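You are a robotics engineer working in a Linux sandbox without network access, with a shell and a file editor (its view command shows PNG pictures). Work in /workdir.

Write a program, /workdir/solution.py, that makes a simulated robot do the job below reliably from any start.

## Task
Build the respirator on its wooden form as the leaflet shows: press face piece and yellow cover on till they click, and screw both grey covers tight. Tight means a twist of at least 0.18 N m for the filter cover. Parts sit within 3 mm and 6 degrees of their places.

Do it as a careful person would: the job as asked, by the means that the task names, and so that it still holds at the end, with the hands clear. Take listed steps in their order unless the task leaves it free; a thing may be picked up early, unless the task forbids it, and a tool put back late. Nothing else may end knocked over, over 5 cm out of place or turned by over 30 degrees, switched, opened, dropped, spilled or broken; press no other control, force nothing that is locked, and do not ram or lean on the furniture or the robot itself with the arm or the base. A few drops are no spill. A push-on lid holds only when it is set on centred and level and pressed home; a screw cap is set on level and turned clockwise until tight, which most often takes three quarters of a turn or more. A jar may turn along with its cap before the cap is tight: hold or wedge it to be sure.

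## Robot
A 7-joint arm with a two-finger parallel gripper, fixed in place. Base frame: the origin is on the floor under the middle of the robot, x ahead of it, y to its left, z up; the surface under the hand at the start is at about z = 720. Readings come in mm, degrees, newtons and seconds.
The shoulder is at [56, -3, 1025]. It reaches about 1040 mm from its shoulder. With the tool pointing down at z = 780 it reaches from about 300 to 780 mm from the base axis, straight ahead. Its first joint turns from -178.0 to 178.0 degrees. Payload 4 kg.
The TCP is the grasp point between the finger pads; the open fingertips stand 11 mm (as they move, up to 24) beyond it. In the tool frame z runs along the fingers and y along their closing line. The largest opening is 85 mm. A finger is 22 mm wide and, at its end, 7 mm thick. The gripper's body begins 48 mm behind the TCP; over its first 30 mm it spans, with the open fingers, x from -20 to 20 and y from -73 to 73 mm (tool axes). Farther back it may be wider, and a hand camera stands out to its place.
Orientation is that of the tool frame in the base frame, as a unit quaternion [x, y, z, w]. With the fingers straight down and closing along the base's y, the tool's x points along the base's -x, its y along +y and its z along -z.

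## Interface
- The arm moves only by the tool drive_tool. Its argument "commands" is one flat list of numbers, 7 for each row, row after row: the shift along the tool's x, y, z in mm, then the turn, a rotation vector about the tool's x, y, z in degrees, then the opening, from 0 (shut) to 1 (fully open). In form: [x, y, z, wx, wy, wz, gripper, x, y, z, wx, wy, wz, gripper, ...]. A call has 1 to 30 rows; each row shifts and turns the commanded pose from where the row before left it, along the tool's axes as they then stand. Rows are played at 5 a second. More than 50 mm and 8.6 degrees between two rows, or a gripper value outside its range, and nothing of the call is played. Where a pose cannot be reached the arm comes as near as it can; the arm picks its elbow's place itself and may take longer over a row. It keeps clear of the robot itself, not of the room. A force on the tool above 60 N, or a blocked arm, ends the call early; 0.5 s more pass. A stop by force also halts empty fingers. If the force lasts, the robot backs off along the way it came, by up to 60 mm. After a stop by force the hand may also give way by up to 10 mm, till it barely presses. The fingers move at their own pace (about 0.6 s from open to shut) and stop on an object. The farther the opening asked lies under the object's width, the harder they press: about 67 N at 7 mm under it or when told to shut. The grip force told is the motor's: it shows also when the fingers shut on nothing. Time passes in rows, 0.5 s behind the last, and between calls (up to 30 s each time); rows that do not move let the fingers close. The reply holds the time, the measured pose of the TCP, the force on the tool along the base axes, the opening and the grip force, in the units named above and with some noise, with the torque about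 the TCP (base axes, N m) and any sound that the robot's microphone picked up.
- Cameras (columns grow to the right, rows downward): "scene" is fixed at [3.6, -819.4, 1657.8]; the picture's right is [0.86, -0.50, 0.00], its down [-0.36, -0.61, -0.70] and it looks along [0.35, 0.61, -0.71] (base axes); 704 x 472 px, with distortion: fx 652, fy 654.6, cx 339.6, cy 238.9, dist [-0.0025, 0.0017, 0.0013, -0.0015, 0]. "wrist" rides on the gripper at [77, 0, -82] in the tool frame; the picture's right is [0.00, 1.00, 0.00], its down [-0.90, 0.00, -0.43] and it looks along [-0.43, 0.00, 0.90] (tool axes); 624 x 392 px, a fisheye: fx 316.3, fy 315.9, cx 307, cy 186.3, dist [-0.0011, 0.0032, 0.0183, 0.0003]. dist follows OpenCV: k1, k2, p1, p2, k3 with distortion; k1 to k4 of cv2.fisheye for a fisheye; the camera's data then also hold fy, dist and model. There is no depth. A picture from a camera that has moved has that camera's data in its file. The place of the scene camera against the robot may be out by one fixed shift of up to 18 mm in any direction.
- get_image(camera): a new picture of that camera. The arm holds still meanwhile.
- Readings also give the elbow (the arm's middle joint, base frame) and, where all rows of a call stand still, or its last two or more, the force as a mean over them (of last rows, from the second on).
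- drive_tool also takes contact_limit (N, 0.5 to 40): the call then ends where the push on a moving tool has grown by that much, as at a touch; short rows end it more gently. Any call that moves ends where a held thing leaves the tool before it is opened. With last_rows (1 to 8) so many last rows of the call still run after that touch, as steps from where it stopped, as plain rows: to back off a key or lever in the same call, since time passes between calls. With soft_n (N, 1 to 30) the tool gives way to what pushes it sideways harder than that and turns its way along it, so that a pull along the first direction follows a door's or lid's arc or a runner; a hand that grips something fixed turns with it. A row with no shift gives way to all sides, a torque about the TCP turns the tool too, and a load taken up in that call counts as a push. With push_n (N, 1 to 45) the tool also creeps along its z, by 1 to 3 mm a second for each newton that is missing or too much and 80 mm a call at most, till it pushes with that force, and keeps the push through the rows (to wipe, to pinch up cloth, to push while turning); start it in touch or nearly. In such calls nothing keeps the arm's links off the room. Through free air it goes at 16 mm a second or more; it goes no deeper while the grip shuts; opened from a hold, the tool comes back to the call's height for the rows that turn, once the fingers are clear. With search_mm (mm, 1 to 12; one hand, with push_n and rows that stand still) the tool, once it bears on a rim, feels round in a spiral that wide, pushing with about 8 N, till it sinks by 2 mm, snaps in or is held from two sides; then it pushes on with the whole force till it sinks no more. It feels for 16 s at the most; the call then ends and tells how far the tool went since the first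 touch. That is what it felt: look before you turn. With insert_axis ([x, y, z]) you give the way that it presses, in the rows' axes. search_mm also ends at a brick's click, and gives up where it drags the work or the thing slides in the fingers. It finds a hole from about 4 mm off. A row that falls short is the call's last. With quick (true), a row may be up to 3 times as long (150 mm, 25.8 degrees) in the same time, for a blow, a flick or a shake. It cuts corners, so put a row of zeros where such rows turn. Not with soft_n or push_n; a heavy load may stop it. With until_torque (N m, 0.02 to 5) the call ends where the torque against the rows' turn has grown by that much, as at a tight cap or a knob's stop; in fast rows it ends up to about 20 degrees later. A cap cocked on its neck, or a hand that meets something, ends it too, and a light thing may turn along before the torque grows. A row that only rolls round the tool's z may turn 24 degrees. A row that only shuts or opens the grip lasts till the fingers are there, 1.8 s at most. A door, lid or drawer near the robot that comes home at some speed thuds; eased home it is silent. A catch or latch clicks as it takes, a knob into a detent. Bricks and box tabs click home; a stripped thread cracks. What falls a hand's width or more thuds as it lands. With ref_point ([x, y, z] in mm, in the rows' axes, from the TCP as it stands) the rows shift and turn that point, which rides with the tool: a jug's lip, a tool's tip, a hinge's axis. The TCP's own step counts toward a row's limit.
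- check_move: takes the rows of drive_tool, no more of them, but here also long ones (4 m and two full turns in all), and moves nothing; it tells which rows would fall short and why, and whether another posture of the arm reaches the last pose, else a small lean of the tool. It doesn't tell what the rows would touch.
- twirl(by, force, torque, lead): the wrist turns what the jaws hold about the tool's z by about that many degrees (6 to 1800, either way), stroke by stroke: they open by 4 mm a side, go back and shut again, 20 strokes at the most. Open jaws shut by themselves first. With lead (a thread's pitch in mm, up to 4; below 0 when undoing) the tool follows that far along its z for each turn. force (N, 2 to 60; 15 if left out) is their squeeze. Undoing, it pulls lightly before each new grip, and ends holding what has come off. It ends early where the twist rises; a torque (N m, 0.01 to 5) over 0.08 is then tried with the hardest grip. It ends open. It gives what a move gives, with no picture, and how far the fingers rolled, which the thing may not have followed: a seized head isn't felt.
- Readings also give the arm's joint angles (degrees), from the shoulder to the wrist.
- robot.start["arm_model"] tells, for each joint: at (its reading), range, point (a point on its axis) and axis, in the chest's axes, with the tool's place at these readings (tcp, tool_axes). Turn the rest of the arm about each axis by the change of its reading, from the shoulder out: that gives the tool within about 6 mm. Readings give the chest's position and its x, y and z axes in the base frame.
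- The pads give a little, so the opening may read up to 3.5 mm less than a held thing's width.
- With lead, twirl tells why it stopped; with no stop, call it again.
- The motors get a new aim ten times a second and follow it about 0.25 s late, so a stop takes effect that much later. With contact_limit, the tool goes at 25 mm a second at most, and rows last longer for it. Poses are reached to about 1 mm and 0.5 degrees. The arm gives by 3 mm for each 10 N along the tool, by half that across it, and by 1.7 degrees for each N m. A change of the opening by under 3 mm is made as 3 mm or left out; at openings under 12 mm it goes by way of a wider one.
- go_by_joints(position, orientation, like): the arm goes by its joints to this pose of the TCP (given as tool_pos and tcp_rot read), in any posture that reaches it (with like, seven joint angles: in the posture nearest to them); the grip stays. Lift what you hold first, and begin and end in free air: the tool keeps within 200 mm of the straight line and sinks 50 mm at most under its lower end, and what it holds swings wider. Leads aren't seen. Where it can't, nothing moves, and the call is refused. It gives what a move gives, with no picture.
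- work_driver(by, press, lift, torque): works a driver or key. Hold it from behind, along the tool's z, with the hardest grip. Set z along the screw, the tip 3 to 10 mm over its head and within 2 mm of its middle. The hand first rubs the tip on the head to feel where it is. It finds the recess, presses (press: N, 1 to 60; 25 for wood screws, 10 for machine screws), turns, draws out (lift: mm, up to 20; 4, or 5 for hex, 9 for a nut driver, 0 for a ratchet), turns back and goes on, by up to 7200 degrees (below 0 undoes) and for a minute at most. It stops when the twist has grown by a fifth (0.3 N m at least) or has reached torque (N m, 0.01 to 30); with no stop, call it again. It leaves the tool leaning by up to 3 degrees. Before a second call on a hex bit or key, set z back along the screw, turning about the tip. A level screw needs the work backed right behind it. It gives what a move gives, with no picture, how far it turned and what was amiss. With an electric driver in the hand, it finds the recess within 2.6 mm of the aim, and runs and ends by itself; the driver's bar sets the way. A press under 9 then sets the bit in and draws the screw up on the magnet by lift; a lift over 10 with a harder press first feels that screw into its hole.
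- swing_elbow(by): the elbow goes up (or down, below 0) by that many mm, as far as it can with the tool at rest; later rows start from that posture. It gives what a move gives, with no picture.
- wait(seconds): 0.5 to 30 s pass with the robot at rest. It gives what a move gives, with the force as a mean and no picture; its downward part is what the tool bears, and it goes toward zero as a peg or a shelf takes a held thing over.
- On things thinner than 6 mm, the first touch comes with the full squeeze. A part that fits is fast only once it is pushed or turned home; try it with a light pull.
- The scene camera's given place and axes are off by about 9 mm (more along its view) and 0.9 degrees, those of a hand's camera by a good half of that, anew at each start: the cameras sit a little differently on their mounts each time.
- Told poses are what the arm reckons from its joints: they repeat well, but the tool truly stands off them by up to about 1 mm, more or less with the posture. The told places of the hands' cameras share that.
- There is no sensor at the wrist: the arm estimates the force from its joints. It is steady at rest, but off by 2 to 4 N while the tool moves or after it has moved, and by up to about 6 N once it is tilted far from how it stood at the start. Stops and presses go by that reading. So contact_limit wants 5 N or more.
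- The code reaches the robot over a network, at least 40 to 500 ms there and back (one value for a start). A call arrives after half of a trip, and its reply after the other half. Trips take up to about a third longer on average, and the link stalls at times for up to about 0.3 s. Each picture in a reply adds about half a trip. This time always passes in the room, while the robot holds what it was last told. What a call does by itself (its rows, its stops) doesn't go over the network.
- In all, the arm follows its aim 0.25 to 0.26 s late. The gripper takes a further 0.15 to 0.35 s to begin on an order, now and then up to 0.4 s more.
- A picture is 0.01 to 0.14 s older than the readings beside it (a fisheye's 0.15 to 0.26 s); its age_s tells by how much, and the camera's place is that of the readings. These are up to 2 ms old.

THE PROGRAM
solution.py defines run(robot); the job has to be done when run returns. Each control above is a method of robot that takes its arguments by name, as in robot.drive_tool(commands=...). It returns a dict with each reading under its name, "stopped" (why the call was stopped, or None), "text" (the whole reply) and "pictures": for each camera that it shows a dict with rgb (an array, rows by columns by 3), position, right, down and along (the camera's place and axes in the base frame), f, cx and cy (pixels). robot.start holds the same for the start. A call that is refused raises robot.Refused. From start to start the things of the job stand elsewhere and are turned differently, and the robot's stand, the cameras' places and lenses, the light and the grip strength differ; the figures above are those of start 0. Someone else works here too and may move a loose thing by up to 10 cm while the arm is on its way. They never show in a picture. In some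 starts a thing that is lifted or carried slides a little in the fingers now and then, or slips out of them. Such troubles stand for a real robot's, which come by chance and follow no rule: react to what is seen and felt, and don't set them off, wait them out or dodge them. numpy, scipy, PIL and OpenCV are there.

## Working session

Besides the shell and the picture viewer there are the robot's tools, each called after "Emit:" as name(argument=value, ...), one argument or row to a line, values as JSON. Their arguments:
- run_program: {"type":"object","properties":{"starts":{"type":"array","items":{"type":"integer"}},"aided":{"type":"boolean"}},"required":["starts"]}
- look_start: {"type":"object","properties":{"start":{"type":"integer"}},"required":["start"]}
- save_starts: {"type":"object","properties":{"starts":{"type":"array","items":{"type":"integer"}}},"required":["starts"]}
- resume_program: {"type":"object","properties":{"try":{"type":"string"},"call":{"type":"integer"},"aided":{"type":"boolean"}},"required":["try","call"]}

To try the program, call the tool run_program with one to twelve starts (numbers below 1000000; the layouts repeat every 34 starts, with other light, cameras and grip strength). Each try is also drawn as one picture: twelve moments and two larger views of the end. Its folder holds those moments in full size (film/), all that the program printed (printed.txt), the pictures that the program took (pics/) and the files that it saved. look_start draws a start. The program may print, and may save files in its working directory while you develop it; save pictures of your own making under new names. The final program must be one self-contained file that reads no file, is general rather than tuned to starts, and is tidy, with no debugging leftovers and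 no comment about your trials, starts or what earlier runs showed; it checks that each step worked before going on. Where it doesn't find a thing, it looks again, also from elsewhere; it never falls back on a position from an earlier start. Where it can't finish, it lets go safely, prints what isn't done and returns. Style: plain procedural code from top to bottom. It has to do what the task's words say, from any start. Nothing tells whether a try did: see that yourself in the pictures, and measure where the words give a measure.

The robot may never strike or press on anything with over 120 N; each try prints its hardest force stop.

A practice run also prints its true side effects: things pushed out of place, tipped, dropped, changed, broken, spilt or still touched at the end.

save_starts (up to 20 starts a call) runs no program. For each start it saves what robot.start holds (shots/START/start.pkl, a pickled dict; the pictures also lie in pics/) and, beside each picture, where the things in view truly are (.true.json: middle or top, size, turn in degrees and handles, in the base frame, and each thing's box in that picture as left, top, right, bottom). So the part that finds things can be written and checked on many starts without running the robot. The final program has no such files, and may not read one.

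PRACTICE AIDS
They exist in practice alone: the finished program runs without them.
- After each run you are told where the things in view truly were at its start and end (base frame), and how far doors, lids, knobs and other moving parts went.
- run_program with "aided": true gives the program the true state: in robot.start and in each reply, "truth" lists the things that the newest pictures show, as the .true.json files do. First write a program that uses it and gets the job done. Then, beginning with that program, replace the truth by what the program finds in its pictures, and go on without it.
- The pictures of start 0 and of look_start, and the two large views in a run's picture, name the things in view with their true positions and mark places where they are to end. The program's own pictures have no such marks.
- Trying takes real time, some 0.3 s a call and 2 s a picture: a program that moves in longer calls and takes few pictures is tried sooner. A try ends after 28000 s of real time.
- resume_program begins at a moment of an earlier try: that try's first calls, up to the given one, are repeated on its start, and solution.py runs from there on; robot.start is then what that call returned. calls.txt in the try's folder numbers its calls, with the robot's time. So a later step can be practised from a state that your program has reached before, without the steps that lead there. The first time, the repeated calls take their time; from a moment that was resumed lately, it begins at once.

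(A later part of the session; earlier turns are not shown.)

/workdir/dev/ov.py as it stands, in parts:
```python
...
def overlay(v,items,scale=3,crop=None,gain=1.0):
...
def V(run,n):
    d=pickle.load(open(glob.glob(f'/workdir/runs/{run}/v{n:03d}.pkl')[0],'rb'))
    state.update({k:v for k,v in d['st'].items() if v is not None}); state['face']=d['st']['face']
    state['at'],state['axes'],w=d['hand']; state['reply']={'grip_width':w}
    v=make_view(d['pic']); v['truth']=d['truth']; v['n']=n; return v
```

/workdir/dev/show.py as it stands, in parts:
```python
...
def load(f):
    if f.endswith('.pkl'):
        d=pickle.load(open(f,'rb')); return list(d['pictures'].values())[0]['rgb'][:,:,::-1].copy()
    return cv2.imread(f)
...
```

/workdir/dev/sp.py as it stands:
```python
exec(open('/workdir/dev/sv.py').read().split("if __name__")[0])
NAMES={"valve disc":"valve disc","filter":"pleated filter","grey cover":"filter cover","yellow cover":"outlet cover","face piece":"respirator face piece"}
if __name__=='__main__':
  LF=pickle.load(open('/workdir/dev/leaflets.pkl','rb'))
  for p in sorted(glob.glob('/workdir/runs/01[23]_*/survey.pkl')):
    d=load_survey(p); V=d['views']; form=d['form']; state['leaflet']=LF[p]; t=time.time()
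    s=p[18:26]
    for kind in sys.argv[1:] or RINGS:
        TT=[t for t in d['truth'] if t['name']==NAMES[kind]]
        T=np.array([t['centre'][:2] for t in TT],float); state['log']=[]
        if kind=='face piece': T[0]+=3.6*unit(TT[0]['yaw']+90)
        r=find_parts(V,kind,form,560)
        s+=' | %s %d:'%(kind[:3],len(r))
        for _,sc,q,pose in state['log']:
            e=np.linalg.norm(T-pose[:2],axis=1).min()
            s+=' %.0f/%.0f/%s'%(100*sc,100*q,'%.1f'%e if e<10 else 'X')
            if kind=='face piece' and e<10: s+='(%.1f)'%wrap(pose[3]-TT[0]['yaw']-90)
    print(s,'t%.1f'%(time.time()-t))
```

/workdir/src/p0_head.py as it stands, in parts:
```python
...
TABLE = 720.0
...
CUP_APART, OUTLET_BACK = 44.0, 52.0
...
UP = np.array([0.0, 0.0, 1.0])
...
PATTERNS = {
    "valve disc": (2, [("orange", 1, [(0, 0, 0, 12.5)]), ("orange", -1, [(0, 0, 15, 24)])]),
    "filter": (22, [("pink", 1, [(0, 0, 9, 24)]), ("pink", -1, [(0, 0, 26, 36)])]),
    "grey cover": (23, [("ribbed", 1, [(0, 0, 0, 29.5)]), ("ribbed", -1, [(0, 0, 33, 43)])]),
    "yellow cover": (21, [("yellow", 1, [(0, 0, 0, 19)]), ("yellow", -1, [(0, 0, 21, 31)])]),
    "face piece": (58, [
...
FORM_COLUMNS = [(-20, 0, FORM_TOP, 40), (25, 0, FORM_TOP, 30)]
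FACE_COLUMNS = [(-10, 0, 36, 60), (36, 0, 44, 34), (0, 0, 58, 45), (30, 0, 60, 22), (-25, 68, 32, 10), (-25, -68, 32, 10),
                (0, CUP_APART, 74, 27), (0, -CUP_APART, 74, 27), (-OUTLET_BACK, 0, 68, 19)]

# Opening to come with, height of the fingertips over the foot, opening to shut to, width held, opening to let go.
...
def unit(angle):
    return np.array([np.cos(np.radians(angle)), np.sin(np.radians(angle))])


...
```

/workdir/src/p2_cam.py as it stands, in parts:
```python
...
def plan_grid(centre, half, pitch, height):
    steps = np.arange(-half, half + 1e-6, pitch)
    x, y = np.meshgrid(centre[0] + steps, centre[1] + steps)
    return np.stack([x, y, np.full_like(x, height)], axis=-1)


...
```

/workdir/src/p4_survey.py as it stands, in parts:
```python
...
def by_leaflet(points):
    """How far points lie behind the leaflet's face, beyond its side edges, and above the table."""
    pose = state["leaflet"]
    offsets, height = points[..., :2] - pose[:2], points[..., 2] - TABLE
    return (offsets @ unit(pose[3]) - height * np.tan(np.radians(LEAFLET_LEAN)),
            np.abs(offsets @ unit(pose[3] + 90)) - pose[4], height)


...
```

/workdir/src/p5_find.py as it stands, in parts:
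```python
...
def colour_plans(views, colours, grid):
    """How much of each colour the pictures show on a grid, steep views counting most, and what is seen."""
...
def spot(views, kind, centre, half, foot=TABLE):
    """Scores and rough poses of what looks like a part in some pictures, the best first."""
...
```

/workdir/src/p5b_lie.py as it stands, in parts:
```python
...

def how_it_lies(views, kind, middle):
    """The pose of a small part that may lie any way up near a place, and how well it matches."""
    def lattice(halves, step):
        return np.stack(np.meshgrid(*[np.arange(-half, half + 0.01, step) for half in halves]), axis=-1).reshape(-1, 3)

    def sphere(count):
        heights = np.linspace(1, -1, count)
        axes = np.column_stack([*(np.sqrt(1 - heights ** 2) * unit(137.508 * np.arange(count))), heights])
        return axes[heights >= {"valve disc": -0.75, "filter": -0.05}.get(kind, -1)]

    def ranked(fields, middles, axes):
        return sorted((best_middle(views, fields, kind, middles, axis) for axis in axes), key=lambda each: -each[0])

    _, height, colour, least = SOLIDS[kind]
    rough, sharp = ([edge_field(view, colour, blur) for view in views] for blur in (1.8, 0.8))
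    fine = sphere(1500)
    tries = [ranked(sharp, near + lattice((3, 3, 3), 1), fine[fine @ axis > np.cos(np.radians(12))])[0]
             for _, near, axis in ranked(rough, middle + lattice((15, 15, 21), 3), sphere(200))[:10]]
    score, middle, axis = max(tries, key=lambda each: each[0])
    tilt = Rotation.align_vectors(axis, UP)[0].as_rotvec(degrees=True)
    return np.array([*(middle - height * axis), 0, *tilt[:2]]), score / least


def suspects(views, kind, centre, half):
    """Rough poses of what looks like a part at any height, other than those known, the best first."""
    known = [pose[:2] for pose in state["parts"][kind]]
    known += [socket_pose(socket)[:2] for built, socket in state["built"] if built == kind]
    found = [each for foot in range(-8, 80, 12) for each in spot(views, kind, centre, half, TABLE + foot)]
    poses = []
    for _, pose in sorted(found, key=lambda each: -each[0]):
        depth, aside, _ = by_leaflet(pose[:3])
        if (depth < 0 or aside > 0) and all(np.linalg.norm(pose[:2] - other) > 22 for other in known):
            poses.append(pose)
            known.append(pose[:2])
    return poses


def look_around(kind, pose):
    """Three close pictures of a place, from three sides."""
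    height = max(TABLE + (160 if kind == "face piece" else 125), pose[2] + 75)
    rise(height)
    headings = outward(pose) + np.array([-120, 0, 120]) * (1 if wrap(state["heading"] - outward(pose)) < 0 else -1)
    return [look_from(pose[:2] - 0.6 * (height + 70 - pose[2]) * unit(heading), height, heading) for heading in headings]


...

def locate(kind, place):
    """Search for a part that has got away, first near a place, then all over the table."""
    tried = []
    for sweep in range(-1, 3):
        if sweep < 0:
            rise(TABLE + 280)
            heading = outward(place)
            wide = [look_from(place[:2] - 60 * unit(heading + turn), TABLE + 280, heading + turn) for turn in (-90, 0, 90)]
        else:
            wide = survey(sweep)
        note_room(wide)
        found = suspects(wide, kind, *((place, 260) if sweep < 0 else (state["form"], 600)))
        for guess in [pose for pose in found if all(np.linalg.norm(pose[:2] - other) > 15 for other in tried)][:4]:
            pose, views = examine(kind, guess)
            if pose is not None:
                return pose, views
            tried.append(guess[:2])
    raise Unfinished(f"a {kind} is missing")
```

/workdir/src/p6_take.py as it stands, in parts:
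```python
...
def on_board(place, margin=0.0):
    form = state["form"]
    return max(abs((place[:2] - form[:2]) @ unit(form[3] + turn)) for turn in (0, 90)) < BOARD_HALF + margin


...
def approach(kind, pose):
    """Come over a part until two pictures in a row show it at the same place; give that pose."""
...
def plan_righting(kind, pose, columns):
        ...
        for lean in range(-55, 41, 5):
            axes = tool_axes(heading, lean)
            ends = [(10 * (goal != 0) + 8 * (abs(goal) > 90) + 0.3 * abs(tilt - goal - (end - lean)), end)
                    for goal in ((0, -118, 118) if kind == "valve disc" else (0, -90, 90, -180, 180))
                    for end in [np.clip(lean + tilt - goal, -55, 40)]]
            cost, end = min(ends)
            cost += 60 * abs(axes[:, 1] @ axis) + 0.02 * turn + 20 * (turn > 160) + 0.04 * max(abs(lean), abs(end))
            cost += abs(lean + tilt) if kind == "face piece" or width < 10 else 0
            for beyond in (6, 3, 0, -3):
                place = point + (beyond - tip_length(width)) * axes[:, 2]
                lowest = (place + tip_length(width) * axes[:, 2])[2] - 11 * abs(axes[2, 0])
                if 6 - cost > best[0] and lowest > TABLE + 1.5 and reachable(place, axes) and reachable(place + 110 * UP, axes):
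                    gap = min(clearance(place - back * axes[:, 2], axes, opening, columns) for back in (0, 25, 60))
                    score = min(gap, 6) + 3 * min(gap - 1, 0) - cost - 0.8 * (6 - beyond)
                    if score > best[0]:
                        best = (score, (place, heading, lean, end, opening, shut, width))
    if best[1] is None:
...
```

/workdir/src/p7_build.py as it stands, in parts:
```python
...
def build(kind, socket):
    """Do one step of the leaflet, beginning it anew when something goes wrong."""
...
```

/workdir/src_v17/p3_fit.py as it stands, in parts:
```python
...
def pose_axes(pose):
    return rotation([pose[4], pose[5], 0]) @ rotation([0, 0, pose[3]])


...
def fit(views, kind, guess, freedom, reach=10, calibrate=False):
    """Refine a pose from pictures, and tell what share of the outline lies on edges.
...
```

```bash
    offset = pose - target
    home = quality > 0.4 and np.linalg.norm(offset[:2]) < 2.5 and abs(offset[2] - 0.8) < 2.6 and np.linalg.norm(offset[3:]) < 5
    return pose, home


def put_on(kind, socket, wary):
    """Put the held part on its place, make it fast and check that it is home."""
    bring_over(kind, socket)
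    view = look()
    if check_hold(view) > (2 if kind == "valve disc" else 4) and wary:
        raise Setback(f"the {kind} has moved in the fingers")
    if kind == "valve disc":
        face, quality = fit([view], "face piece", state["face"], on_table(True), reach=5)
        if quality > 0.5:
            note_sockets(face, [socket])
    state["heard"].clear()
    if not lower(kind, socket):
        raise Setback(f"the {kind} did not sink into its place")
    if kind in ("face piece", "yellow cover") and not press():
        raise Setback(f"the {kind} did not click")
    tight = screw(socket) if kind == "grey cover" else release() is None
    pose, home = inspect(kind, socket)
    if not (home and tight):
        if kind == "grey cover":
            unscrew(np.array([*socket_pose(socket)[:2], pose[2], 0, 0, 0]))
        raise Setback(f"the {kind} is not home")
    if kind == "face piece":
        state["face"] = np.array([*pose[:2], TABLE + LEVELS[kind][2], pose[3], 0, 0])
        note_sockets(state["face"], range(3))


def build(kind, socket):
    """Do one step of the leaflet, beginning it anew when something goes wrong."""
    loose = state["parts"][kind]
    loose.sort(key=lambda pose: -np.linalg.norm(pose[:2] - state["form"][:2]))
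    pose = loose.pop() if loose else None
    for attempt in range(7):
        try:
            pose = recover(kind) if pose is None else pose
            go_home()
            take(kind, pose)
            put_on(kind, socket, wary=attempt < 3)
            state["built"].append((kind, socket))
            return
        except Setback as trouble:
            print(f"Beginning again with the {kind}: {trouble}.")
            pose = None
    raise Unfinished(f"the {kind} could not be put on")


def run(robot):
    state.clear()
    state.update(robot=robot, heard=[], mount=np.zeros(6), leaflet=None, sockets={}, parts={}, built=[])
    note(robot.start)
    measure_arm(robot.start)
    adopt_pose()
    try:
        state["form"] = calibrate(find_form(robot.start))
        take_stock()
        for kind, socket in STEPS:
            build(kind, socket)
        go_home()
        print("The respirator is built.")
    except (Unfinished, Setback, robot.Refused) as trouble:
        left = [kind for kind, _ in STEPS[len(state["built"]):]]
        print(f"Stopped: {trouble}. Not put on: {', '.join(left) or 'nothing'}.")
        if state["parts"] and left:
            let_go(left[0])


E
ls src; python3 - <<'E'
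p='/workdir/dev/log.py'; s=open(p).read()
s=s.replace("'calibrate find_leaflet plan_grip approach grip check_hold set_down lower press screw inspect next_part fit build survey look_for'","'calibrate find_leaflet plan_grip approach grip check_hold set_down lower press screw twirl unscrew inspect fit build how_it_lies suspects plan_righting recover free_spot'")
s=s.replace('''_survey=survey
def survey(*a):''','''_survey=take_stock
def take_stock(*a):''')
s=s.replace("r=state['robot'].get_image(camera=camera); v=","r=listen(state['robot'].get_image(camera=camera)); v=")
s=s.replace("for k in('mount','form','face','leaflet','held','sockets')","for k in('mount','form','face','leaflet','held','sockets','parts','built','links','shoulder')")
s=s.replace("'face',state['face'] if state['face'] is None else state['face'][[0,1,3]])",")")
s=s.replace("_run=run\n","""_exam=examine
def examine(kind,guess):
    _dev['quiet']=True
    try: pose,views=_exam(kind,guess)
    finally: _dev['quiet']=False
    T=[t for n in views for t in pickle.load(open('v%03d.pkl'%n['n'],'rb'))['truth'] if t['name']==_NAMES[kind] and np.linalg.norm(np.array(t['centre'][:2])-guess[:2])<45]
    t=min(T,key=lambda t:np.linalg.norm(np.array(t['centre'][:2])-guess[:2])) if T else None
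    pickle.dump(dict(kind=kind,n=views[0]['n'],guess=guess,t=t,pose=pose),open('e%03d.pkl'%views[0]['n'],'wb'))
    half={'valve disc':9,'face piece':31}.get(kind,11)
    _p('EXAMINE',kind,views[0]['n'],'guess',guess[:3],'got',None if pose is None else (pose[:3]+half*pose_axes(pose)[:,2],'tilt %.0f'%np.linalg.norm(pose[4:])),'truth',t and (t['centre'],t['tilt']))
    return pose,views
_run=run
""")
s=s.replace("""    if isinstance(x,dict): return '{}'""","""    if isinstance(x,dict): return '{}'
    if isinstance(x,np.ndarray) and x.size<=6: return ' '.join(str(x).split())""").replace("x[:6])","x[:7])")
open(p,'w').write(s)
E
cat > dev/drop.py <<'E'

_bring=bring_over
_rng=np.random.default_rng()
_dropped=set()
def bring_over(kind,socket):
    if (kind,socket) in _dropped or kind not in DROP_KINDS: return _bring(kind,socket)
    _dropped.add((kind,socket))
    target,pose,turn=socket_pose(socket),held_pose(),state['form'][3]
    away=pose[:2]-state['form'][:2]
    gate=state['form'][:2]+min(175 if kind=='face piece' else 150,np.linalg.norm(away))*unit(bearing(away))
    carry([*pose[:2],TABLE+45],step=15)
    carry([*gate,TABLE+45],turn)
    carry([*gate,TABLE+(62 if kind=='face piece' else 102)],step=15)
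    f=_rng.uniform(0.0,1.0)
    way=target[:2]-gate; n=max(1,int(round(f*np.linalg.norm(way)/25)))
    d=state['aim_axes'].T@np.array([*(way/np.linalg.norm(way)*25),0])
    rows=[[*d,0,0,0,state['opening']/85]]*(n-1)+[[*d,0,0,0,(GRIPS[kind][3]+12)/85]]*2
    note(state['robot'].drive_tool(commands=[float(x) for r in rows for x in r])); adopt_pose()
    _p('DROPPED',kind,'f %.1f'%f)
    raise Setback('dropped on purpose')
DROP_KINDS=['valve disc','filter','grey cover','yellow cover','face piece']
E
cat > dev/build.sh <<'E'
#!/bin/bash
cd /workdir; cat src/p0*.py src/p1*.py src/p2*.py src/p3*.py src/p4*.py src/p5_*.py src/p5b*.py src/p6*.py src/p7*.py "$@" > solution.py
E
dev/build.sh dev/log.py dev/drop.py; python3 -m pyflakes solution.py 2>&1 | head; cat dev/off.py
```

```text
p0_head.py
p1_arm.py
p2_cam.py
p3_fit.py
p4_survey.py
p5_find.py
p5b_lie.py
p6_take.py
p7_build.py
python3.13: No module named pyflakes
import pickle,json,glob,numpy as np,cv2,sys,time
sys.path.insert(0,'/workdir/dev')
from sheet import sheet
np.set_printoptions(precision=2,suppress=True,linewidth=200)
for f in sorted(glob.glob('/workdir/src/p*.py')): exec(compile(open(f).read(),f,'exec'))
state.update(heard=[],mount=np.zeros(6))
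def bgr(v): return (v['rgb']*215).clip(0,255).astype(np.uint8)[:,:,::-1].copy()
```

Emit:
run_program(
  starts=[9,12],
  aided=true,
)

```text
start 9: the program ran to its end; ended at 851 s after 503 calls; force stops 0; side effects: none; picture: runs/019_start9/film.png
truly, at the start (base frame, mm): valve disc middle [573.0, 66.0, 729.0], turned 47.0 degrees; valve disc middle [652.0, 179.0, 729.0], turned 46.0 degrees; valve disc middle [613.0, -320.0, 729.0], turned -106.0 degrees; pleated filter middle [309.0, -75.0, 731.0], turned 111.0 degrees; pleated filter middle [325.0, -446.0, 731.0], turned -9.0 degrees; respirator face piece middle [376.0, 93.0, 751.0], turned 39.0 degrees; filter cover middle [417.0, -376.0, 732.0], turned -39.0 degrees; filter cover middle [351.0, -227.0, 732.0], turned -106.0 degrees; outlet cover middle [601.0, -441.0, 731.0], turned -135.0 degrees; respirator leaflet middle [797.0, -222.0, 853.0], turned -88.0 degrees
truly, at the end (base frame, mm): valve disc middle [513.0, -193.0, 788.0], turned 16.0 degrees; valve disc middle [652.0, 179.0, 729.0], turned 46.0 degrees; valve disc middle [512.0, -106.0, 788.0], turned -149.0 degrees; pleated filter middle [309.0, -75.0, 731.0], turned 111.0 degrees; pleated filter middle [325.0, -446.0, 731.0], turned -9.0 degrees; respirator face piece middle [509.0, -150.0, 764.0], turned -90.0 degrees; filter cover middle [417.0, -376.0, 732.0], turned -39.0 degrees; filter cover middle [351.0, -227.0, 732.0], turned -106.0 degrees; outlet cover middle [601.0, -441.0, 731.0], turned -135.0 degrees; respirator leaflet middle [797.0, -222.0, 853.0], turned -88.0 degrees; glove pack middle [460.0, -530.0, 739.0], turned -1.0 degrees
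Beginning again with the face piece: dropped on purpose.
Beginning again with the valve disc: dropped on purpose.
Beginning again with the valve disc: dropped on purpose.
While setting the valve disc up: the fingers did not shut on the valve disc.
While setting the valve disc up: the fingers did not shut on the valve disc.
While setting the valve disc up: the fingers did not shut on the valve disc.
While setting the valve disc up: the fingers did not shut on the valve disc.
While setting the valve disc up: the fingers did not shut on the valve disc.
While setting the valve disc up: the fingers did not shut on the valve disc.
While setting the valve disc up: the fingers did not shut on the valve disc.
While setting the valve disc up: the fingers did not shut on the valve disc.
While setting the valve disc up: the fingers did not shut on the valve disc.
While setting the valve disc up: the fingers did not shut on the valve disc.
Stopped: a fallen valve disc could not be set up again. Not put on: valve disc, valve disc, filter, filter, grey cover, grey cover, yellow cover.
mount [ 0.7  1.   8.3 -0.7 -0.2  0.2] form [ 510.1 -149.3    0.1]

start 12: the program ran to its end; ended at 445 s after 220 calls; force stops 0; side effects: none; picture: runs/019_start12/film.png
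truly, at the start (base frame, mm): valve disc middle [377.0, 488.0, 729.0], turned 146.0 degrees; valve disc middle [517.0, 461.0, 729.0], turned -44.0 degrees; valve disc middle [276.0, 282.0, 729.0], turned 93.0 degrees; pleated filter middle [418.0, 97.0, 731.0], turned -134.0 degrees; pleated filter middle [579.0, 291.0, 731.0], turned -46.0 degrees; respirator face piece middle [248.0, 460.0, 751.0], turned -42.0 degrees; filter cover middle [663.0, 192.0, 732.0], turned -8.0 degrees; filter cover middle [351.0, 210.0, 732.0], turned 69.0 degrees; outlet cover middle [474.0, 176.0, 731.0], turned -179.0 degrees
truly, at the end (base frame, mm): valve disc middle [377.0, 488.0, 729.0], turned 146.0 degrees; valve disc middle [517.0, 461.0, 729.0], turned -44.0 degrees; valve disc middle [276.0, 282.0, 729.0], turned 93.0 degrees; pleated filter middle [418.0, 97.0, 731.0], turned -134.0 degrees; pleated filter middle [579.0, 291.0, 731.0], turned -46.0 degrees; respirator face piece middle [409.0, 357.0, 780.0], turned -25.0 degrees; filter cover middle [663.0, 192.0, 732.0], turned -8.0 degrees; filter cover middle [351.0, 210.0, 732.0], turned 69.0 degrees; outlet cover middle [474.0, 176.0, 731.0], turned -179.0 degrees
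truly, parts that move: brown carton left bottom flap turns from 90 (shut) to 0 (open) degrees: 0 at the start, 0 to 0 on the way, 0 at the end; brown carton left wall turns from 90 (shut) to 0 (open) degrees: 2 at the start, 2 to 2 on the way, 2 at the end; brown carton front bottom flap turns from 90 (shut) to 0 (open) degrees: 0 at the start, 0 to 0 on the way, 0 at the end; brown carton left top flap turns from 90 (shut) to 0 (open) degrees: 0 at the start, 0 to 0 on the way, 0 at the end; brown carton back bottom flap turns from 90 (shut) to 0 (open) degrees: 0 at the start, 0 to 0 on the way, 0 at the end
Beginning again with the face piece: dropped on purpose.
Stopped: a face piece is missing. Not put on: face piece, valve disc, valve disc, valve disc, filter, filter, grey cover, grey cover, yellow cover.
mount [ 2.  -0.1 13.9  0.2  0.2  0. ] form [431.9 360.8  45.1]
```

```bash
cd /workdir; L(){ grep -vE "   fit|found|plan_grip|held truth" $1 | sed -E 's/ +/ /g' | cut -c1-${2:-230}; }; L runs/019_start9/log.txt | sed -n '3,62p'; L runs/019_start12/log.txt | sed -n '3,30p'
```

```text
 48.3 parts {'valve disc': 3, 'filter': 2, 'grey cover': 2, 'yellow cover': 1, 'face piece': 1}
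 63.0 approach [face piece,[372.9 95.1 720. 129.3 0. 0. ]] -> [373.6 95.8 720. 129.4 0. 0. ]
 69.0 grip [face piece,[373.6 95.8 720. 129.4 0. 0. ],[373.6 95.8 794.5],309.37,0,43.30] -> None
 77.6 DROPPED face piece f 0.4
 94.7 suspects [[{},{},{}],face piece,[474.5 -83.3 857.4],260] -> [[474.5 -43.3 712. 10. 0. 0. ],[ 282.5 -303.3 736. 10. 0. 0. ],[ 250.5 -219.3 712. 20. 0. 0. ],[ 302.5 -275.3 772. 0. 0. 0. ],[ 314.5 -311.3 784. 20. 0. 0. ],[ 262.
 108.0 EXAMINE face piece 18 guess [474.5 -43.3 712. ] got (array([479.2, -45.9, 758.4]), 'tilt 7') truth ([476.0, -47.0, 758.0], 7)
 108.0 plan_righting [face piece,[480.1 -49.6 727.6 8.4 -6.8 -1.6],arr] -> [[478.4 -42.7 801.7],188.42,0,0.60,58,0,43.30]
 126.4 grip [face piece,[480.1 -49.6 727.6 8.4 -6.8 -1.6],[478.4 -42.7 801.7],188.42,0,43.30] -> None
 126.4 free_spot [0.60] -> [[480.1 150.7],199.73]
 136.4 reply [478.2 155.4 800.5] F [-2.5, -2.0, -1.5] Tz 0.08 w 43.7 | in row 13: the force on the tool changed by as much as was asked | None []
 139.3 set_down [0.60] -> [480. 148.8 720. 19.9 0. 0. ]
 155.1 suspects [[{},{},{}],face piece,[478.6 155.8 836.5],260] -> [[478.6 151.8 712. 20. 0. 0. ],[238.6 -36.2 712. 0. 0. 0. ],[246.6 139.8 712. 0. 0. 0. ],[246.6 79.8 712. 0. 0. 0. ],[286.6 -72.2 772. 20. 0. 0. ],[254.6 171.8 784
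 168.5 EXAMINE face piece 24 guess [478.6 151.8 712. ] got (array([479.6, 151. , 751.8]), 'tilt 0') truth ([477.0, 150.0, 751.0], 0)
 168.5 recover [face piece] -> [479.7 151. 720. 20.3 0. 0. ]
 186.3 approach [face piece,[479.7 151. 720. 20.3 0. 0. ]] -> [480. 150.6 720. 20.3 0. 0. ]
 191.9 grip [face piece,[480. 150.6 720. 20.3 0. 0. ],[480. 150.6 794.5],200.26,0,43.30] -> None
 198.3 check_hold [{}] -> 1.04
 204.8 reply [ 511.1 -148.9 809.4] F [-1.9, -1.3, -1.4] Tz 0.06 w 43.7 | in row 20: the force on the tool changed by as much as was asked | None []
 204.8 lower [face piece,None] -> True
 207.6 reply [ 511.4 -149.5 807.7] F [-6.5, 0.2, 22.4] Tz -0.02 w 43.7 | | snap []
 210.8 press [] -> True
 217.8 inspect [face piece,None] -> [[ 512.2 -149.6 733.3 0.2 0.2 0.2],True]
 217.8 placed truth [509.0, -150.0, 764.0] 0 [733.0, 795.0]
 217.8 build [face piece,None] -> None
 226.9 approach [valve disc,[ 613.7 -318. 720. 0. 0. 0. ]] -> [ 612.6 -319.6 720. 0. 0. 0. ]
 232.1 grip [valve disc,[ 612.6 -319.6 720. 0. 0. 0. ],[ 612.6 -319.6 753.7],149.95,0,7] -> None
 237.9 DROPPED valve disc f 0.2
 255.6 suspects [[{},{},{}],valve disc,[ 567.7 -231.6 855.3],260] -> [[575.2 20.9 772. 0. 0. 0. ],[ 572.7 -316.6 724. 0. 0. 0. ],[577.7 -1.6 796. 0. 0. 0. ]]
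 268.1 how_it_lies [[{},{},{}],valve disc,[575.2 20.9 774. ]] -> [[568.4 31.4 763.3 0. -62.1 -20.8],0.35]
 268.1 EXAMINE valve disc 37 guess [575.2 20.9 772. ] got None truth None
 281.8 how_it_lies [[{},{},{}],valve disc,[ 572.7 -316.6 726. ]] -> [[ 571.5 -320. 733. 0. -120.2 7.3],1.61]
 281.8 EXAMINE valve disc 40 guess [ 572.7 -316.6 724. ] got (array([ 572. , -312.3, 728.5]), 'tilt 120') truth ([572.0, -313.0, 728.0], 118)
 281.8 plan_righting [valve disc,[ 571.5 -320. 733. 0. -120.2 7.3],arr] -> [[ 572.1 -310.2 748.1],266.53,30,-55.00,36,21,23]
 293.8 grip [valve disc,[ 571.5 -320. 733. 0. -120.2 7.3],[ 572.1 -310.2 748.1],266.53,21,23] -> None
 293.8 free_spot [-55.00] -> [[550.1 230.7],205.20]
 309.9 reply [532.1 222.1 742.7] F [-0.1, -1.8, -0.5] Tz 0.06 w 22.8 | in row 12: the force on the tool changed by as much as was asked | None []
 312.7 set_down [-55.00] -> [545.6 228.5 720. -61.2 0. 0. ]
 332.9 suspects [[{},{},{}],valve disc,[506.1 209.7 762.4],260] -> [[543.6 227.2 724. 0. 0. 0. ],[573.6 92.2 760. 0. 0. 0. ],[571.1 114.7 796. 0. 0. 0. ]]
 343.7 how_it_lies [[{},{},{}],valve disc,[543.6 227.2 726. ]] -> [[544.6 227.2 721. 0. 0. 0. ],1.46]
 343.7 EXAMINE valve disc 46 guess [543.6 227.2 724. ] got (array([544.6, 227.2, 730. ]), 'tilt 0') truth ([543.0, 226.0, 729.0], 0)
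 343.7 recover [valve disc] -> [544.6 227.2 720. 0. 0. 0. ]
 362.8 approach [valve disc,[544.6 227.2 720. 0. 0. 0. ]] -> [542.2 225.5 720. 0. 0. 0. ]
 367.9 grip [valve disc,[542.2 225.5 720. 0. 0. 0. ],[542.2 225.5 753.7],205.03,0,7] -> None
 375.0 check_hold [{}] -> 0.51
 379.9 reply [ 511.3 -105.9 812.3] F [-3.1, -1.0, -0.7] Tz 0.0 w 6.5 | in row 8: the force on the tool changed by as much as was asked | None []
 379.9 lower [valve disc,0] -> True
 386.6 inspect [valve disc,0] -> [[ 511.5 -105.9 780.3 0.4 -0.4 0.8],True]
 386.6 placed truth [512.0, -106.0, 788.0] 0 [779.0, 797.0]
 386.6 build [valve disc,0] -> None
 395.7 approach [valve disc,[572.7 65.5 720. 0. 0. 0. ]] -> [572.8 65.8 720. 0. 0. 0. ]
 401.1 grip [valve disc,[572.8 65.8 720. 0. 0. 0. ],[572.8 65.8 753.7],187.37,0,7] -> None
 407.9 DROPPED valve disc f 0.9
 425.8 suspects [[{},{},{}],valve disc,[ 510.4 -201.1 855.4],260] -> [[ 512.9 -191.1 772. 0. 0. 0. ],[510.4 -83.6 736. 0. 0. 0. ]]
 437.6 how_it_lies [[{},{},{}],valve disc,[ 512.9 -191.1 774. ]] -> [[ 513.2 -191.6 781. 0. 7. -3.6],1.89]
 437.6 EXAMINE valve disc 59 guess [ 512.9 -191.1 772. ] got (array([ 512.6, -192.7, 790. ]), 'tilt 8') truth ([512.0, -193.0, 790.0], 8)
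 437.6 plan_righting [valve disc,[ 513.2 -191.6 781. 0. 7. -3.6],arr] -> [[ 511.2 -195.4 822. ],-117.44,-5,2.84,20,0,7]
 453.6 grip [valve disc,[ 513.2 -191.6 781. 0. 7. -3.6],[ 511.2 -195.4 822. ],-117.44,0,7] RAISES Setback('the fingers did not shut on the valve disc')
 473.6 suspects [[{},{},{}],valve disc,[ 511.5 -195.4 822. ],260] -> [[ 511.5 -192.9 772. 0. 0. 0. ],[511.5 -77.9 724. 0. 0. 0. ]]
 485.3 how_it_lies [[{},{},{}],valve disc,[ 511.5 -192.9 774. ]] -> [[ 512.5 -192.9 780. 0. 0. 0. ],1.78]
 485.3 EXAMINE valve disc 65 guess [ 511.5 -192.9 772. ] got (array([ 512.5, -192.9, 789. ]), 'tilt 0') truth ([513.0, -193.0, 788.0], 0)
 48.6 parts {'valve disc': 3, 'filter': 2, 'grey cover': 2, 'yellow cover': 1, 'face piece': 1}
 60.7 approach [face piece,[250.6 461.7 720. 48.1 0. 0. ]] -> [250.5 461.6 720. 48.3 0. 0. ]
 66.7 grip [face piece,[250.5 461.6 720. 48.3 0. 0. ],[250.5 461.6 794.5],228.33,0,43.30] -> None
 72.6 DROPPED face piece f 0.8
 89.7 suspects [[{},{},{}],face piece,[432.4 362.7 857.3],260] -> [[404.4 358.7 724. 70. 0. 0. ],[204.4 230.7 712. 50. 0. 0. ],[204.4 262.7 796. 110. 0. 0. ],[284.4 242.7 796. 40. 0. 0. ],[252.4 234.7 760. 40. 0. 0. ]]
 103.1 EXAMINE face piece 18 guess [404.4 358.7 724. ] got None truth ([409.0, 357.0, 780.0], 18)
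 121.0 EXAMINE face piece 21 guess [204.4 230.7 712. ] got None truth None
 137.8 EXAMINE face piece 24 guess [204.4 262.7 796. ] got None truth None
 154.3 EXAMINE face piece 27 guess [284.4 242.7 796. ] got None truth None
 184.3 suspects [[{},{},{},{},{},{},{}],face piece,[431.9 360.8 720. 45.1 0. 0. ],600] -> [[403.9 360.8 736. 70. 0. 0. ],[ 639.9 -143.2 748. 40. 0. 0. ],[-28.1 208.8 736. 340. 0. 0. ],[-12.1 236.8 760. 340. 0. 0. ],[-72.1 172.8 71
 206.8 EXAMINE face piece 37 guess [ 639.9 -143.2 748. ] got None truth None
 230.0 EXAMINE face piece 40 guess [-28.1 208.8 736. ] got None truth None
 242.6 EXAMINE face piece 43 guess [-12.1 236.8 760. ] got None truth None
 254.7 EXAMINE face piece 46 guess [-72.1 172.8 712. ] got None truth None
 279.8 suspects [[{},{},{},{},{},{},{}],face piece,[431.9 360.8 720. 45.1 0. 0. ],600] -> [[163.9 108.8 712. 50. 0. 0. ],[ 551.9 -171.2 784. 60. 0. 0. ],[ 239.9 -203.2 796. 350. 0. 0. ],[163.9 84.8 724. 60. 0. 0. ],[ 519.9 -191.2 
 302.9 EXAMINE face piece 56 guess [163.9 108.8 712. ] got None truth None
 322.6 EXAMINE face piece 59 guess [ 551.9 -171.2 784. ] got None truth None
 335.2 EXAMINE face piece 62 guess [ 239.9 -203.2 796. ] got None truth None
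 355.3 EXAMINE face piece 65 guess [163.9 84.8 724. ] got None truth None
 379.6 suspects [[{},{},{},{},{},{},{}],face piece,[431.9 360.8 720. 45.1 0. 0. ],600] -> [[ 67.9 -203.2 772. 140. 0. 0. ],[ 127.9 -219.2 796. 90. 0. 0. ],[ -4.1 -199.2 772. 40. 0. 0. ],[179.9 4.8 724. 90. 0. 0. ],[171.9 -19.2 736
 404.2 EXAMINE face piece 75 guess [ 67.9 -203.2 772. ] got None truth None
 416.9 EXAMINE face piece 78 guess [ 127.9 -219.2 796. ] got None truth None
 427.3 EXAMINE face piece 81 guess [ -4.1 -199.2 772. ] got None truth None
 440.3 EXAMINE face piece 84 guess [179.9 4.8 724. ] got None truth None
 440.3 recover [face piece] RAISES Unfinished('a face piece is missing')
 440.3 build [face piece,None] RAISES Unfinished('a face piece is missing')
```

```bash
cd /workdir; python3 - <<'E'
exec(open('/workdir/dev/edit.py').read()) if False else None
open('/workdir/dev/edit.py','w').write('''def edit(p,*pairs):
    p='/workdir/'+p; s=open(p).read()
    for a,b in pairs:
        assert s.count(a)==1,(p,a,s.count(a))
        s=s.replace(a,b)
    open(p,'w').write(s)
def swap(p,start,end,new):
    p='/workdir/'+p; s=open(p).read(); a=s.index(start); b=s.index(end,a+1) if end else len(s)
    open(p,'w').write(s[:a]+new+s[b:])
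''')
exec(open('/workdir/dev/edit.py').read())
swap('src/p5b_lie.py','def examine','def locate','''def how_face_lies(views, guess):
    """The pose of a face piece that may lie askew near a place, and how well it matches."""
    found = [each for foot in range(-8, 60, 8) for each in spot(views, "face piece", guess, 130, TABLE + foot)]
    guess = max(found, key=lambda each: each[0], default=(0, guess))[1]
    freedom, tries = np.diag([8, 8, 12, 8, 10, 10]), []
    for tilt in [np.zeros(2)] + [size * unit(way + size) for size in (14, 30) for way in range(0, 360, 60)]:
        pose = np.array([*guess[:4], *tilt])
        pose[:3] += 55 * (UP - pose_axes(pose)[:, 2])
        tries += [fit(views, "face piece", pose + [0, 0, 0, turn, 0, 0], freedom, reach=16) for turn in (-6, 6)]
    tries = [fit(views, "face piece", pose, freedom, reach=8) for pose, _ in sorted(tries, key=lambda each: -each[1])[:5]]
    pose, quality = max(tries, key=lambda each: each[1])
    return pose, quality / 0.42


def examine(kind, guess):
    """The pose of the part at a suspect place, or None if there is none, and the pictures taken."""
    views = look_around(kind, guess)
    pose, match = how_face_lies(views, guess) if kind == "face piece" else how_it_lies(views, kind, guess)
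    return (pose if match > 1 else None), views


''')
edit('src/p5b_lie.py',
('def how_it_lies(views, kind, middle):','def how_it_lies(views, kind, guess):'),
('    fine = sphere(1500)\n','    fine, middle = sphere(1500), guess[:3] + PATTERNS[kind][0] * UP\n'),
('''        depth, aside, _ = by_leaflet(pose[:3])
        if (depth < 0 or aside > 0) and all(np.linalg.norm(pose[:2] - other) > 22 for other in known):
            poses.append(pose)
            known.append(pose[:2])
''','''        if all(np.linalg.norm(pose[:2] - other) > 22 for other in known):
            known.append(pose[:2])
            depth, aside, _ = by_leaflet(pose[:3])
            bare = colour_plans(views, ["white"], plan_grid(pose, 110, 10, TABLE))[0]["white"].mean()
            if on_board(pose, 30) or (pose[2] < TABLE + 35 and bare > 0.45 and (depth < 0 or aside > 0)):
                poses.append(pose)
'''),
)
edit('src/p0_head.py',
('''FACE_COLUMNS = [(-10, 0, 36, 60), (36, 0, 44, 34), (0, 0, 58, 45), (30, 0, 60, 22), (-25, 68, 32, 10), (-25, -68, 32, 10),
                (0, CUP_APART, 74, 27), (0, -CUP_APART, 74, 27), (-OUTLET_BACK, 0, 68, 19)]
''','''FACE_COLUMNS = [(-10, 0, 36, 60), (36, 0, 44, 34), (0, 0, 58, 45), (30, 0, 60, 22), (-OUTLET_BACK, 0, 67.6, 19),
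                (-25, 68, 32, 10), (-25, -68, 32, 10), (0, CUP_APART, 63, 27), (0, -CUP_APART, 63, 27)]
FACE_COLUMNS += [(26 * np.cos(angle), left + 26 * np.sin(angle), 74.3, 1.3)
                 for left in (CUP_APART, -CUP_APART) for angle in np.radians(np.arange(0, 360, 10))]
'''))
edit('src/p6_take.py',('for beyond in (6, 3, 0, -3):','for beyond in (6, 3) if kind == "face piece" or width < 10 else (6, 3, 0, -3):'))
E
cat > dev/t4.py <<'E'
exec(open('/workdir/dev/ov.py').read())
for f in sorted(sum([glob.glob('/workdir/runs/%s/e*.pkl'%a) for a in sys.argv[2:]],[])):
    e=pickle.load(open(f,'rb')); run=f.split('/')[-2]; kind=e['kind']
    if kind.split()[0] not in sys.argv[1]: continue
    vs=[V(run,e['n']+i) for i in range(3)]; t0=time.time()
    pose,m=how_face_lies(vs,e['guess']) if kind=='face piece' else how_it_lies(vs,kind,e['guess'])
    half={'valve disc':9,'face piece':31}.get(kind,11); t=e['t']
    print(run,e['n'],kind,'match %.2f'%m,'tilt %.0f'%np.linalg.norm(pose[4:]),t and (t['tilt'],np.round(pose[:3]+half*pose_axes(pose)[:,2]-t['centre'])),'%.0fs'%(time.time()-t0),flush=True)
E
timeout 500 python3 dev/t4.py face 019_start9 019_start12 | head -6
```

```text
019_start12 18 face piece match 1.01 tilt 16 (18, array([2., 3., 1.])) 10s
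019_start12 21 face piece match 0.78 tilt 30 None 9s
019_start12 24 face piece match 0.61 tilt 31 None 8s
019_start12 27 face piece match 0.58 tilt 31 None 9s
019_start12 37 face piece match 0.44 tilt 34 None 8s
019_start12 40 face piece match 0.00 tilt 0 None 6sTraceback (most recent call last):
  File "/workdir/dev/t4.py", line 8, in <module>
    print(run,e['n'],kind,'match %.2f'%m,'tilt %.0f'%np.linalg.norm(pose[4:]),t and (t['tilt'],np.round(pose[:3]+half*pose_axes(pose)[:,2]-t['centre'])),'%.0fs'%(time.time()-t0),flush=True)
    ~~~~~^^^^^^^^^^^^^^^^^^^^^^^^^^^^^^^^^^^^^^^^^^^^^^^^^^^^^^^^^^^^^^^^^^^^^^^^^^^^^^^^^^^^^^^^^^^^^^^^^^^^^^^^^^^^^^^^^^^^^^^^^^^^^^^^^^^^^^^^^^^^^^^^^^^^^^^^^^^^^^^^^^^^^^^^^^^^^^^^^^^^
BrokenPipeError: [Errno 32] Broken pipe
Exception ignored on flushing sys.stdout:
BrokenPipeError: [Errno 32] Broken pipe
```

```bash
cd /workdir; cat > dev/t5.py <<'E'
exec(open('/workdir/dev/ov.py').read())
run='019_start12'; e=pickle.load(open(f'runs/{run}/e018.pkl','rb')); vs=[V(run,18+i) for i in range(3)]
pose,m=how_face_lies(vs,e['guess']); print(pose,m,e['t'])
for r in (6,4,3,3): pose,q=fit(vs,'face piece',pose,np.diag([8, 8, 12, 8, 10, 10]),reach=r); print(pose,q)
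ims=[cv2.resize(overlay(v,[('face piece',pose)],scale=2),(420,380)) for v in vs]
cv2.imwrite('dev/t.png',np.hstack(ims))
E
python3 dev/t5.py
```

```text
[419.41 358.38 751.26  64.84  -3.21 -15.41] 1.0099155343371282 {'name': 'respirator face piece', 'centre': [409.0, 357.0, 780.0], 'size': [142.0, 145.0, 62.0], 'yaw': -25.0, 'tilt': 18, 'foot_top_z': [720.0, 839.0]}
[419.92 360.69 751.87  65.57  -0.56 -17.52] 0.5156749840051184
[420.43 361.15 751.69  66.71   0.98 -18.55] 0.674344209852847
[420.44 361.15 751.69  66.71   0.98 -18.55] 0.6781829814459372
[420.44 361.15 751.69  66.71   0.97 -18.55] 0.6775431861804223
```

View /workdir/dev/t.png

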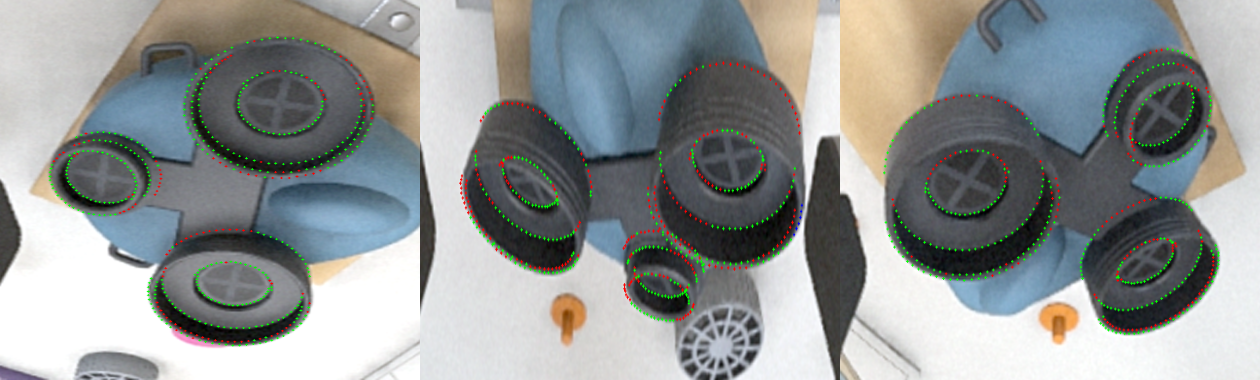

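```bash
cd /workdir; python3 - <<'E'
exec(open('/workdir/dev/edit.py').read())
edit('src/p5b_lie.py',('''    tries = [fit(views, "face piece", pose, freedom, reach=8) for pose, _ in sorted(tries, key=lambda each: -each[1])[:5]]
''','''    for reach in (8, 6, 4, 3):
        tries = [fit(views, "face piece", pose, freedom, reach) for pose, _ in sorted(tries, key=lambda each: -each[1])[:5]]
'''),('quality / 0.42','quality / 0.45'))
E
cat > dev/L <<'E'
#!/bin/bash
grep -vE "   fit|found|plan_grip|held truth|suspects|free_spot|how_it_lies| approach.*->| build.*None| grip .*None|changed by as much" $1 | sed -E 's/ +/ /g; s/array//g' | cut -c1-${2:-200}
E
chmod +x dev/L; dev/build.sh dev/log.py dev/drop.py
```

```text
(no output)
```

Emit:
run_program(
  starts=[9,12,16,11],
  aided=true,
)

```text
start 9: the program ran to its end; ended at 516 s after 294 calls; force stops 0; side effects: none; picture: runs/020_start9/film.png
truly, at the start (base frame, mm): valve disc middle [573.0, 66.0, 729.0], turned 47.0 degrees; valve disc middle [652.0, 179.0, 729.0], turned 46.0 degrees; valve disc middle [613.0, -320.0, 729.0], turned -106.0 degrees; pleated filter middle [309.0, -75.0, 731.0], turned 111.0 degrees; pleated filter middle [325.0, -446.0, 731.0], turned -9.0 degrees; respirator face piece middle [376.0, 93.0, 751.0], turned 39.0 degrees; filter cover middle [417.0, -376.0, 732.0], turned -39.0 degrees; filter cover middle [351.0, -227.0, 732.0], turned -106.0 degrees; outlet cover middle [601.0, -441.0, 731.0], turned -135.0 degrees; respirator leaflet middle [797.0, -222.0, 853.0], turned -88.0 degrees
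truly, at the end (base frame, mm): valve disc middle [524.0, -106.0, 796.0], turned -6.0 degrees; valve disc middle [652.0, 179.0, 729.0], turned 46.0 degrees; valve disc middle [512.0, -106.0, 788.0], turned 75.0 degrees; pleated filter middle [309.0, -75.0, 731.0], turned 111.0 degrees; pleated filter middle [325.0, -446.0, 731.0], turned -9.0 degrees; respirator face piece middle [509.0, -150.0, 764.0], turned -90.0 degrees; filter cover middle [417.0, -376.0, 732.0], turned -39.0 degrees; filter cover middle [351.0, -227.0, 732.0], turned -106.0 degrees; outlet cover middle [601.0, -441.0, 731.0], turned -135.0 degrees; respirator leaflet middle [797.0, -222.0, 853.0], turned -88.0 degrees
truly, parts that move: brown carton left bottom flap turns from 90 (shut) to 0 (open) degrees: 0 at the start, 0 to 0 on the way, 0 at the end; brown carton left wall turns from 90 (shut) to 0 (open) degrees: 2 at the start, 2 to 2 on the way, 2 at the end; brown carton left top flap turns from 90 (shut) to 0 (open) degrees: 0 at the start, 0 to 0 on the way, 0 at the end; brown carton front bottom flap turns from 90 (shut) to 0 (open) degrees: 0 at the start, 0 to 0 on the way, 0 at the end
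Beginning again with the face piece: dropped on purpose.
Beginning again with the valve disc: dropped on purpose.
Beginning again with the valve disc: dropped on purpose.
Stopped: a valve disc is missing. Not put on: valve disc, valve disc, filter, filter, grey cover, grey cover, yellow cover.
mount [ 0.8  1.3  8.3 -0.6 -0.2  0.2] form [ 510.1 -149.4    0.1]

start 12: the program ran to its end; ended at 1682 s after 973 calls; force stops 0; side effects: none; picture: runs/020_start12/film.png
truly, at the start (base frame, mm): valve disc middle [377.0, 488.0, 729.0], turned 146.0 degrees; valve disc middle [517.0, 461.0, 729.0], turned -44.0 degrees; valve disc middle [276.0, 282.0, 729.0], turned 93.0 degrees; pleated filter middle [418.0, 97.0, 731.0], turned -134.0 degrees; pleated filter middle [579.0, 291.0, 731.0], turned -46.0 degrees; respirator face piece middle [248.0, 460.0, 751.0], turned -42.0 degrees; filter cover middle [663.0, 192.0, 732.0], turned -8.0 degrees; filter cover middle [351.0, 210.0, 732.0], turned 69.0 degrees; outlet cover middle [474.0, 176.0, 731.0], turned -179.0 degrees
truly, at the end (base frame, mm): valve disc middle [464.0, 331.0, 788.0], turned 136.0 degrees; valve disc middle [402.0, 394.0, 788.0], turned 77.0 degrees; valve disc middle [396.0, 325.0, 788.0], turned 74.0 degrees; pleated filter middle [463.0, 331.0, 794.0], turned 168.0 degrees; pleated filter middle [401.0, 393.0, 794.0], turned 45.0 degrees; respirator face piece middle [430.0, 360.0, 764.0], turned -45.0 degrees; filter cover middle [663.0, 192.0, 732.0], turned -8.0 degrees; filter cover middle [321.0, 461.0, 732.0], turned -97.0 degrees; outlet cover middle [474.0, 176.0, 731.0], turned -179.0 degrees; respirator leaflet middle [679.0, 520.0, 853.0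], turned -38.0 degrees
truly, parts that move: brown carton left top flap turns from 90 (shut) to 0 (open) degrees: 0 at the start, 0 to 0 on the way, 0 at the end; brown carton left wall turns from 90 (shut) to 0 (open) degrees: 2 at the start, 2 to 2 on the way, 2 at the end; brown carton front top flap turns from 90 (shut) to 0 (open) degrees: 0 at the start, 0 to 0 on the way, 0 at the end; brown carton left bottom flap turns from 90 (shut) to 0 (open) degrees: 0 at the start, 0 to 0 on the way, 0 at the end
Beginning again with the face piece: dropped on purpose.
Beginning again with the valve disc: dropped on purpose.
Beginning again with the valve disc: dropped on purpose.
Beginning again with the valve disc: dropped on purpose.
Beginning again with the filter: dropped on purpose.
Beginning again with the filter: dropped on purpose.
Beginning again with the grey cover: dropped on purpose.
Beginning again with the grey cover: the grey cover did not sink into its place.
Beginning again with the grey cover: the grey cover is not where it was seen.
While setting the grey cover up: the fingers met something on the way down to the grey cover.
Beginning again with the grey cover: the grey cover is not where it was seen.
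Beginning again with the grey cover: the grey cover is not where it was seen.
While setting the grey cover up: the fingers met something on the way down to the grey cover.
Beginning again with the grey cover: the grey cover is not where it was seen.
While setting the grey cover up: the fingers met something on the way down to the grey cover.
While setting the grey cover up: the fingers met something on the way down to the grey cover.
Beginning again with the grey cover: the grey cover is not where it was seen.
Stopped: the grey cover could not be put on. Not put on: grey cover, grey cover, yellow cover.
mount [ 1.8 -0.2 13.8  0.1  0.2  0.2] form [432.1 360.9  45. ]

start 16: the program ran to its end; ended at 623 s after 288 calls; force stops 0; side effects: none; picture: runs/020_start16/film.png
truly, at the start (base frame, mm): valve disc middle [427.0, -36.0, 729.0], turned 166.0 degrees; valve disc middle [644.0, -188.0, 729.0], turned -37.0 degrees; valve disc middle [519.0, -301.0, 729.0], turned -39.0 degrees; pleated filter middle [361.0, -192.0, 731.0], turned 141.0 degrees; pleated filter middle [406.0, -424.0, 731.0], turned -116.0 degrees; respirator face piece middle [470.0, 116.0, 751.0], turned 60.0 degrees; filter cover middle [610.0, -290.0, 732.0], turned 115.0 degrees; filter cover middle [335.0, -293.0, 732.0], turned -119.0 degrees; outlet cover middle [435.0, -339.0, 731.0], turned 53.0 degrees; glove pack middle [460.0, -530.0, 739.0], turned -1.0 degrees
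truly, at the end (base frame, mm): valve disc middle [427.0, -36.0, 729.0], turned 166.0 degrees; valve disc middle [644.0, -188.0, 729.0], turned -37.0 degrees; valve disc middle [519.0, -301.0, 729.0], turned -39.0 degrees; pleated filter middle [361.0, -192.0, 731.0], turned 141.0 degrees; pleated filter middle [406.0, -424.0, 731.0], turned -116.0 degrees; respirator face piece middle [512.0, -162.0, 779.0], turned -88.0 degrees; filter cover middle [610.0, -290.0, 732.0], turned 115.0 degrees; filter cover middle [335.0, -293.0, 732.0], turned -119.0 degrees; outlet cover middle [435.0, -339.0, 731.0], turned 53.0 degrees; respirator leaflet middle [799.0, -70.0, 853.0], turned -91.0 degrees; glove pack middle [460.0, -530.0, 739.0], turned -1.0 degrees
Beginning again with the face piece: dropped on purpose.
While setting the face piece up: the fingers met something on the way down to the face piece.
While setting the face piece up: the fingers met something on the way down to the face piece.
While setting the face piece up: the fingers met something on the way down to the face piece.
While setting the face piece up: the fingers met something on the way down to the face piece.
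While setting the face piece up: the fingers met something on the way down to the face piece.
While setting the face piece up: the fingers met something on the way down to the face piece.
While setting the face piece up: the fingers met something on the way down to the face piece.
While setting the face piece up: the fingers met something on the way down to the face piece.
While setting the face piece up: the fingers met something on the way down to the face piece.
While setting the face piece up: the fingers met something on the way down to the face piece.
Stopped: a fallen face piece could not be set up again. Not put on: face piece, valve disc, valve disc, valve disc, filter, filter, grey cover, grey cover, yellow cover.
mount [-1.9 -2.9 -4.3 -0.9 -0.4 -0.4] form [ 510.2 -150.1    0.2]

start 11: the program ran to its end; ended at 982 s after 409 calls; force stops 0; side effects: none; picture: runs/020_start11/film.png
truly, at the start (base frame, mm): valve disc middle [593.0, 228.0, 729.0], turned -54.0 degrees; valve disc middle [647.0, -130.0, 729.0], turned -171.0 degrees; valve disc middle [655.0, 55.0, 729.0], turned 162.0 degrees; pleated filter middle [643.0, -350.0, 731.0], turned -139.0 degrees; pleated filter middle [324.0, -243.0, 731.0], turned -25.0 degrees; respirator face piece middle [407.0, 105.0, 751.0], turned -91.0 degrees; filter cover middle [483.0, -273.0, 732.0], turned 48.0 degrees; filter cover middle [342.0, -347.0, 732.0], turned 173.0 degrees; outlet cover middle [322.0, -29.0, 731.0], turned -26.0 degrees
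truly, at the end (base frame, mm): valve disc middle [593.0, 228.0, 729.0], turned -54.0 degrees; valve disc middle [647.0, -130.0, 729.0], turned -171.0 degrees; valve disc middle [655.0, 55.0, 729.0], turned 162.0 degrees; pleated filter middle [643.0, -350.0, 731.0], turned -139.0 degrees; pleated filter middle [402.0, -268.0, 731.0], turned -26.0 degrees; respirator face piece middle [459.0, 13.0, 757.0], turned -89.0 degrees; filter cover middle [483.0, -273.0, 732.0], turned 48.0 degrees; filter cover middle [342.0, -347.0, 732.0], turned 173.0 degrees; outlet cover middle [322.0, -29.0, 731.0], turned -26.0 degrees
truly, parts that move: brown carton left bottom flap turns from 90 (shut) to 0 (open) degrees: 0 at the start, 0 to 0 on the way, 0 at the end; brown carton left wall turns from 90 (shut) to 0 (open) degrees: 2 at the start, 2 to 2 on the way, 2 at the end; brown carton front bottom flap turns from 90 (shut) to 0 (open) degrees: 0 at the start, 0 to 0 on the way, 0 at the end; brown carton left top flap turns from 90 (shut) to 0 (open) degrees: 0 at the start, 0 to 0 on the way, 0 at the end
Beginning again with the face piece: dropped on purpose.
While setting the face piece up: the fingers met something on the way down to the face piece.
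While setting the face piece up: the fingers met something on the way down to the face piece.
While setting the face piece up: the fingers met something on the way down to the face piece.
While setting the face piece up: the fingers met something on the way down to the face piece.
While setting the face piece up: the fingers met something on the way down to the face piece.
While setting the face piece up: the fingers met something on the way down to the face piece.
While setting the face piece up: the fingers met something on the way down to the face piece.
Stopped: the face piece is out of reach. Not put on: face piece, valve disc, valve disc, valve disc, filter, filter, grey cover, grey cover, yellow cover.
mount [ 0.6  6.6  3.1 -0.5 -0.5 -0.1] form [ 509. -101.   -0.]
```

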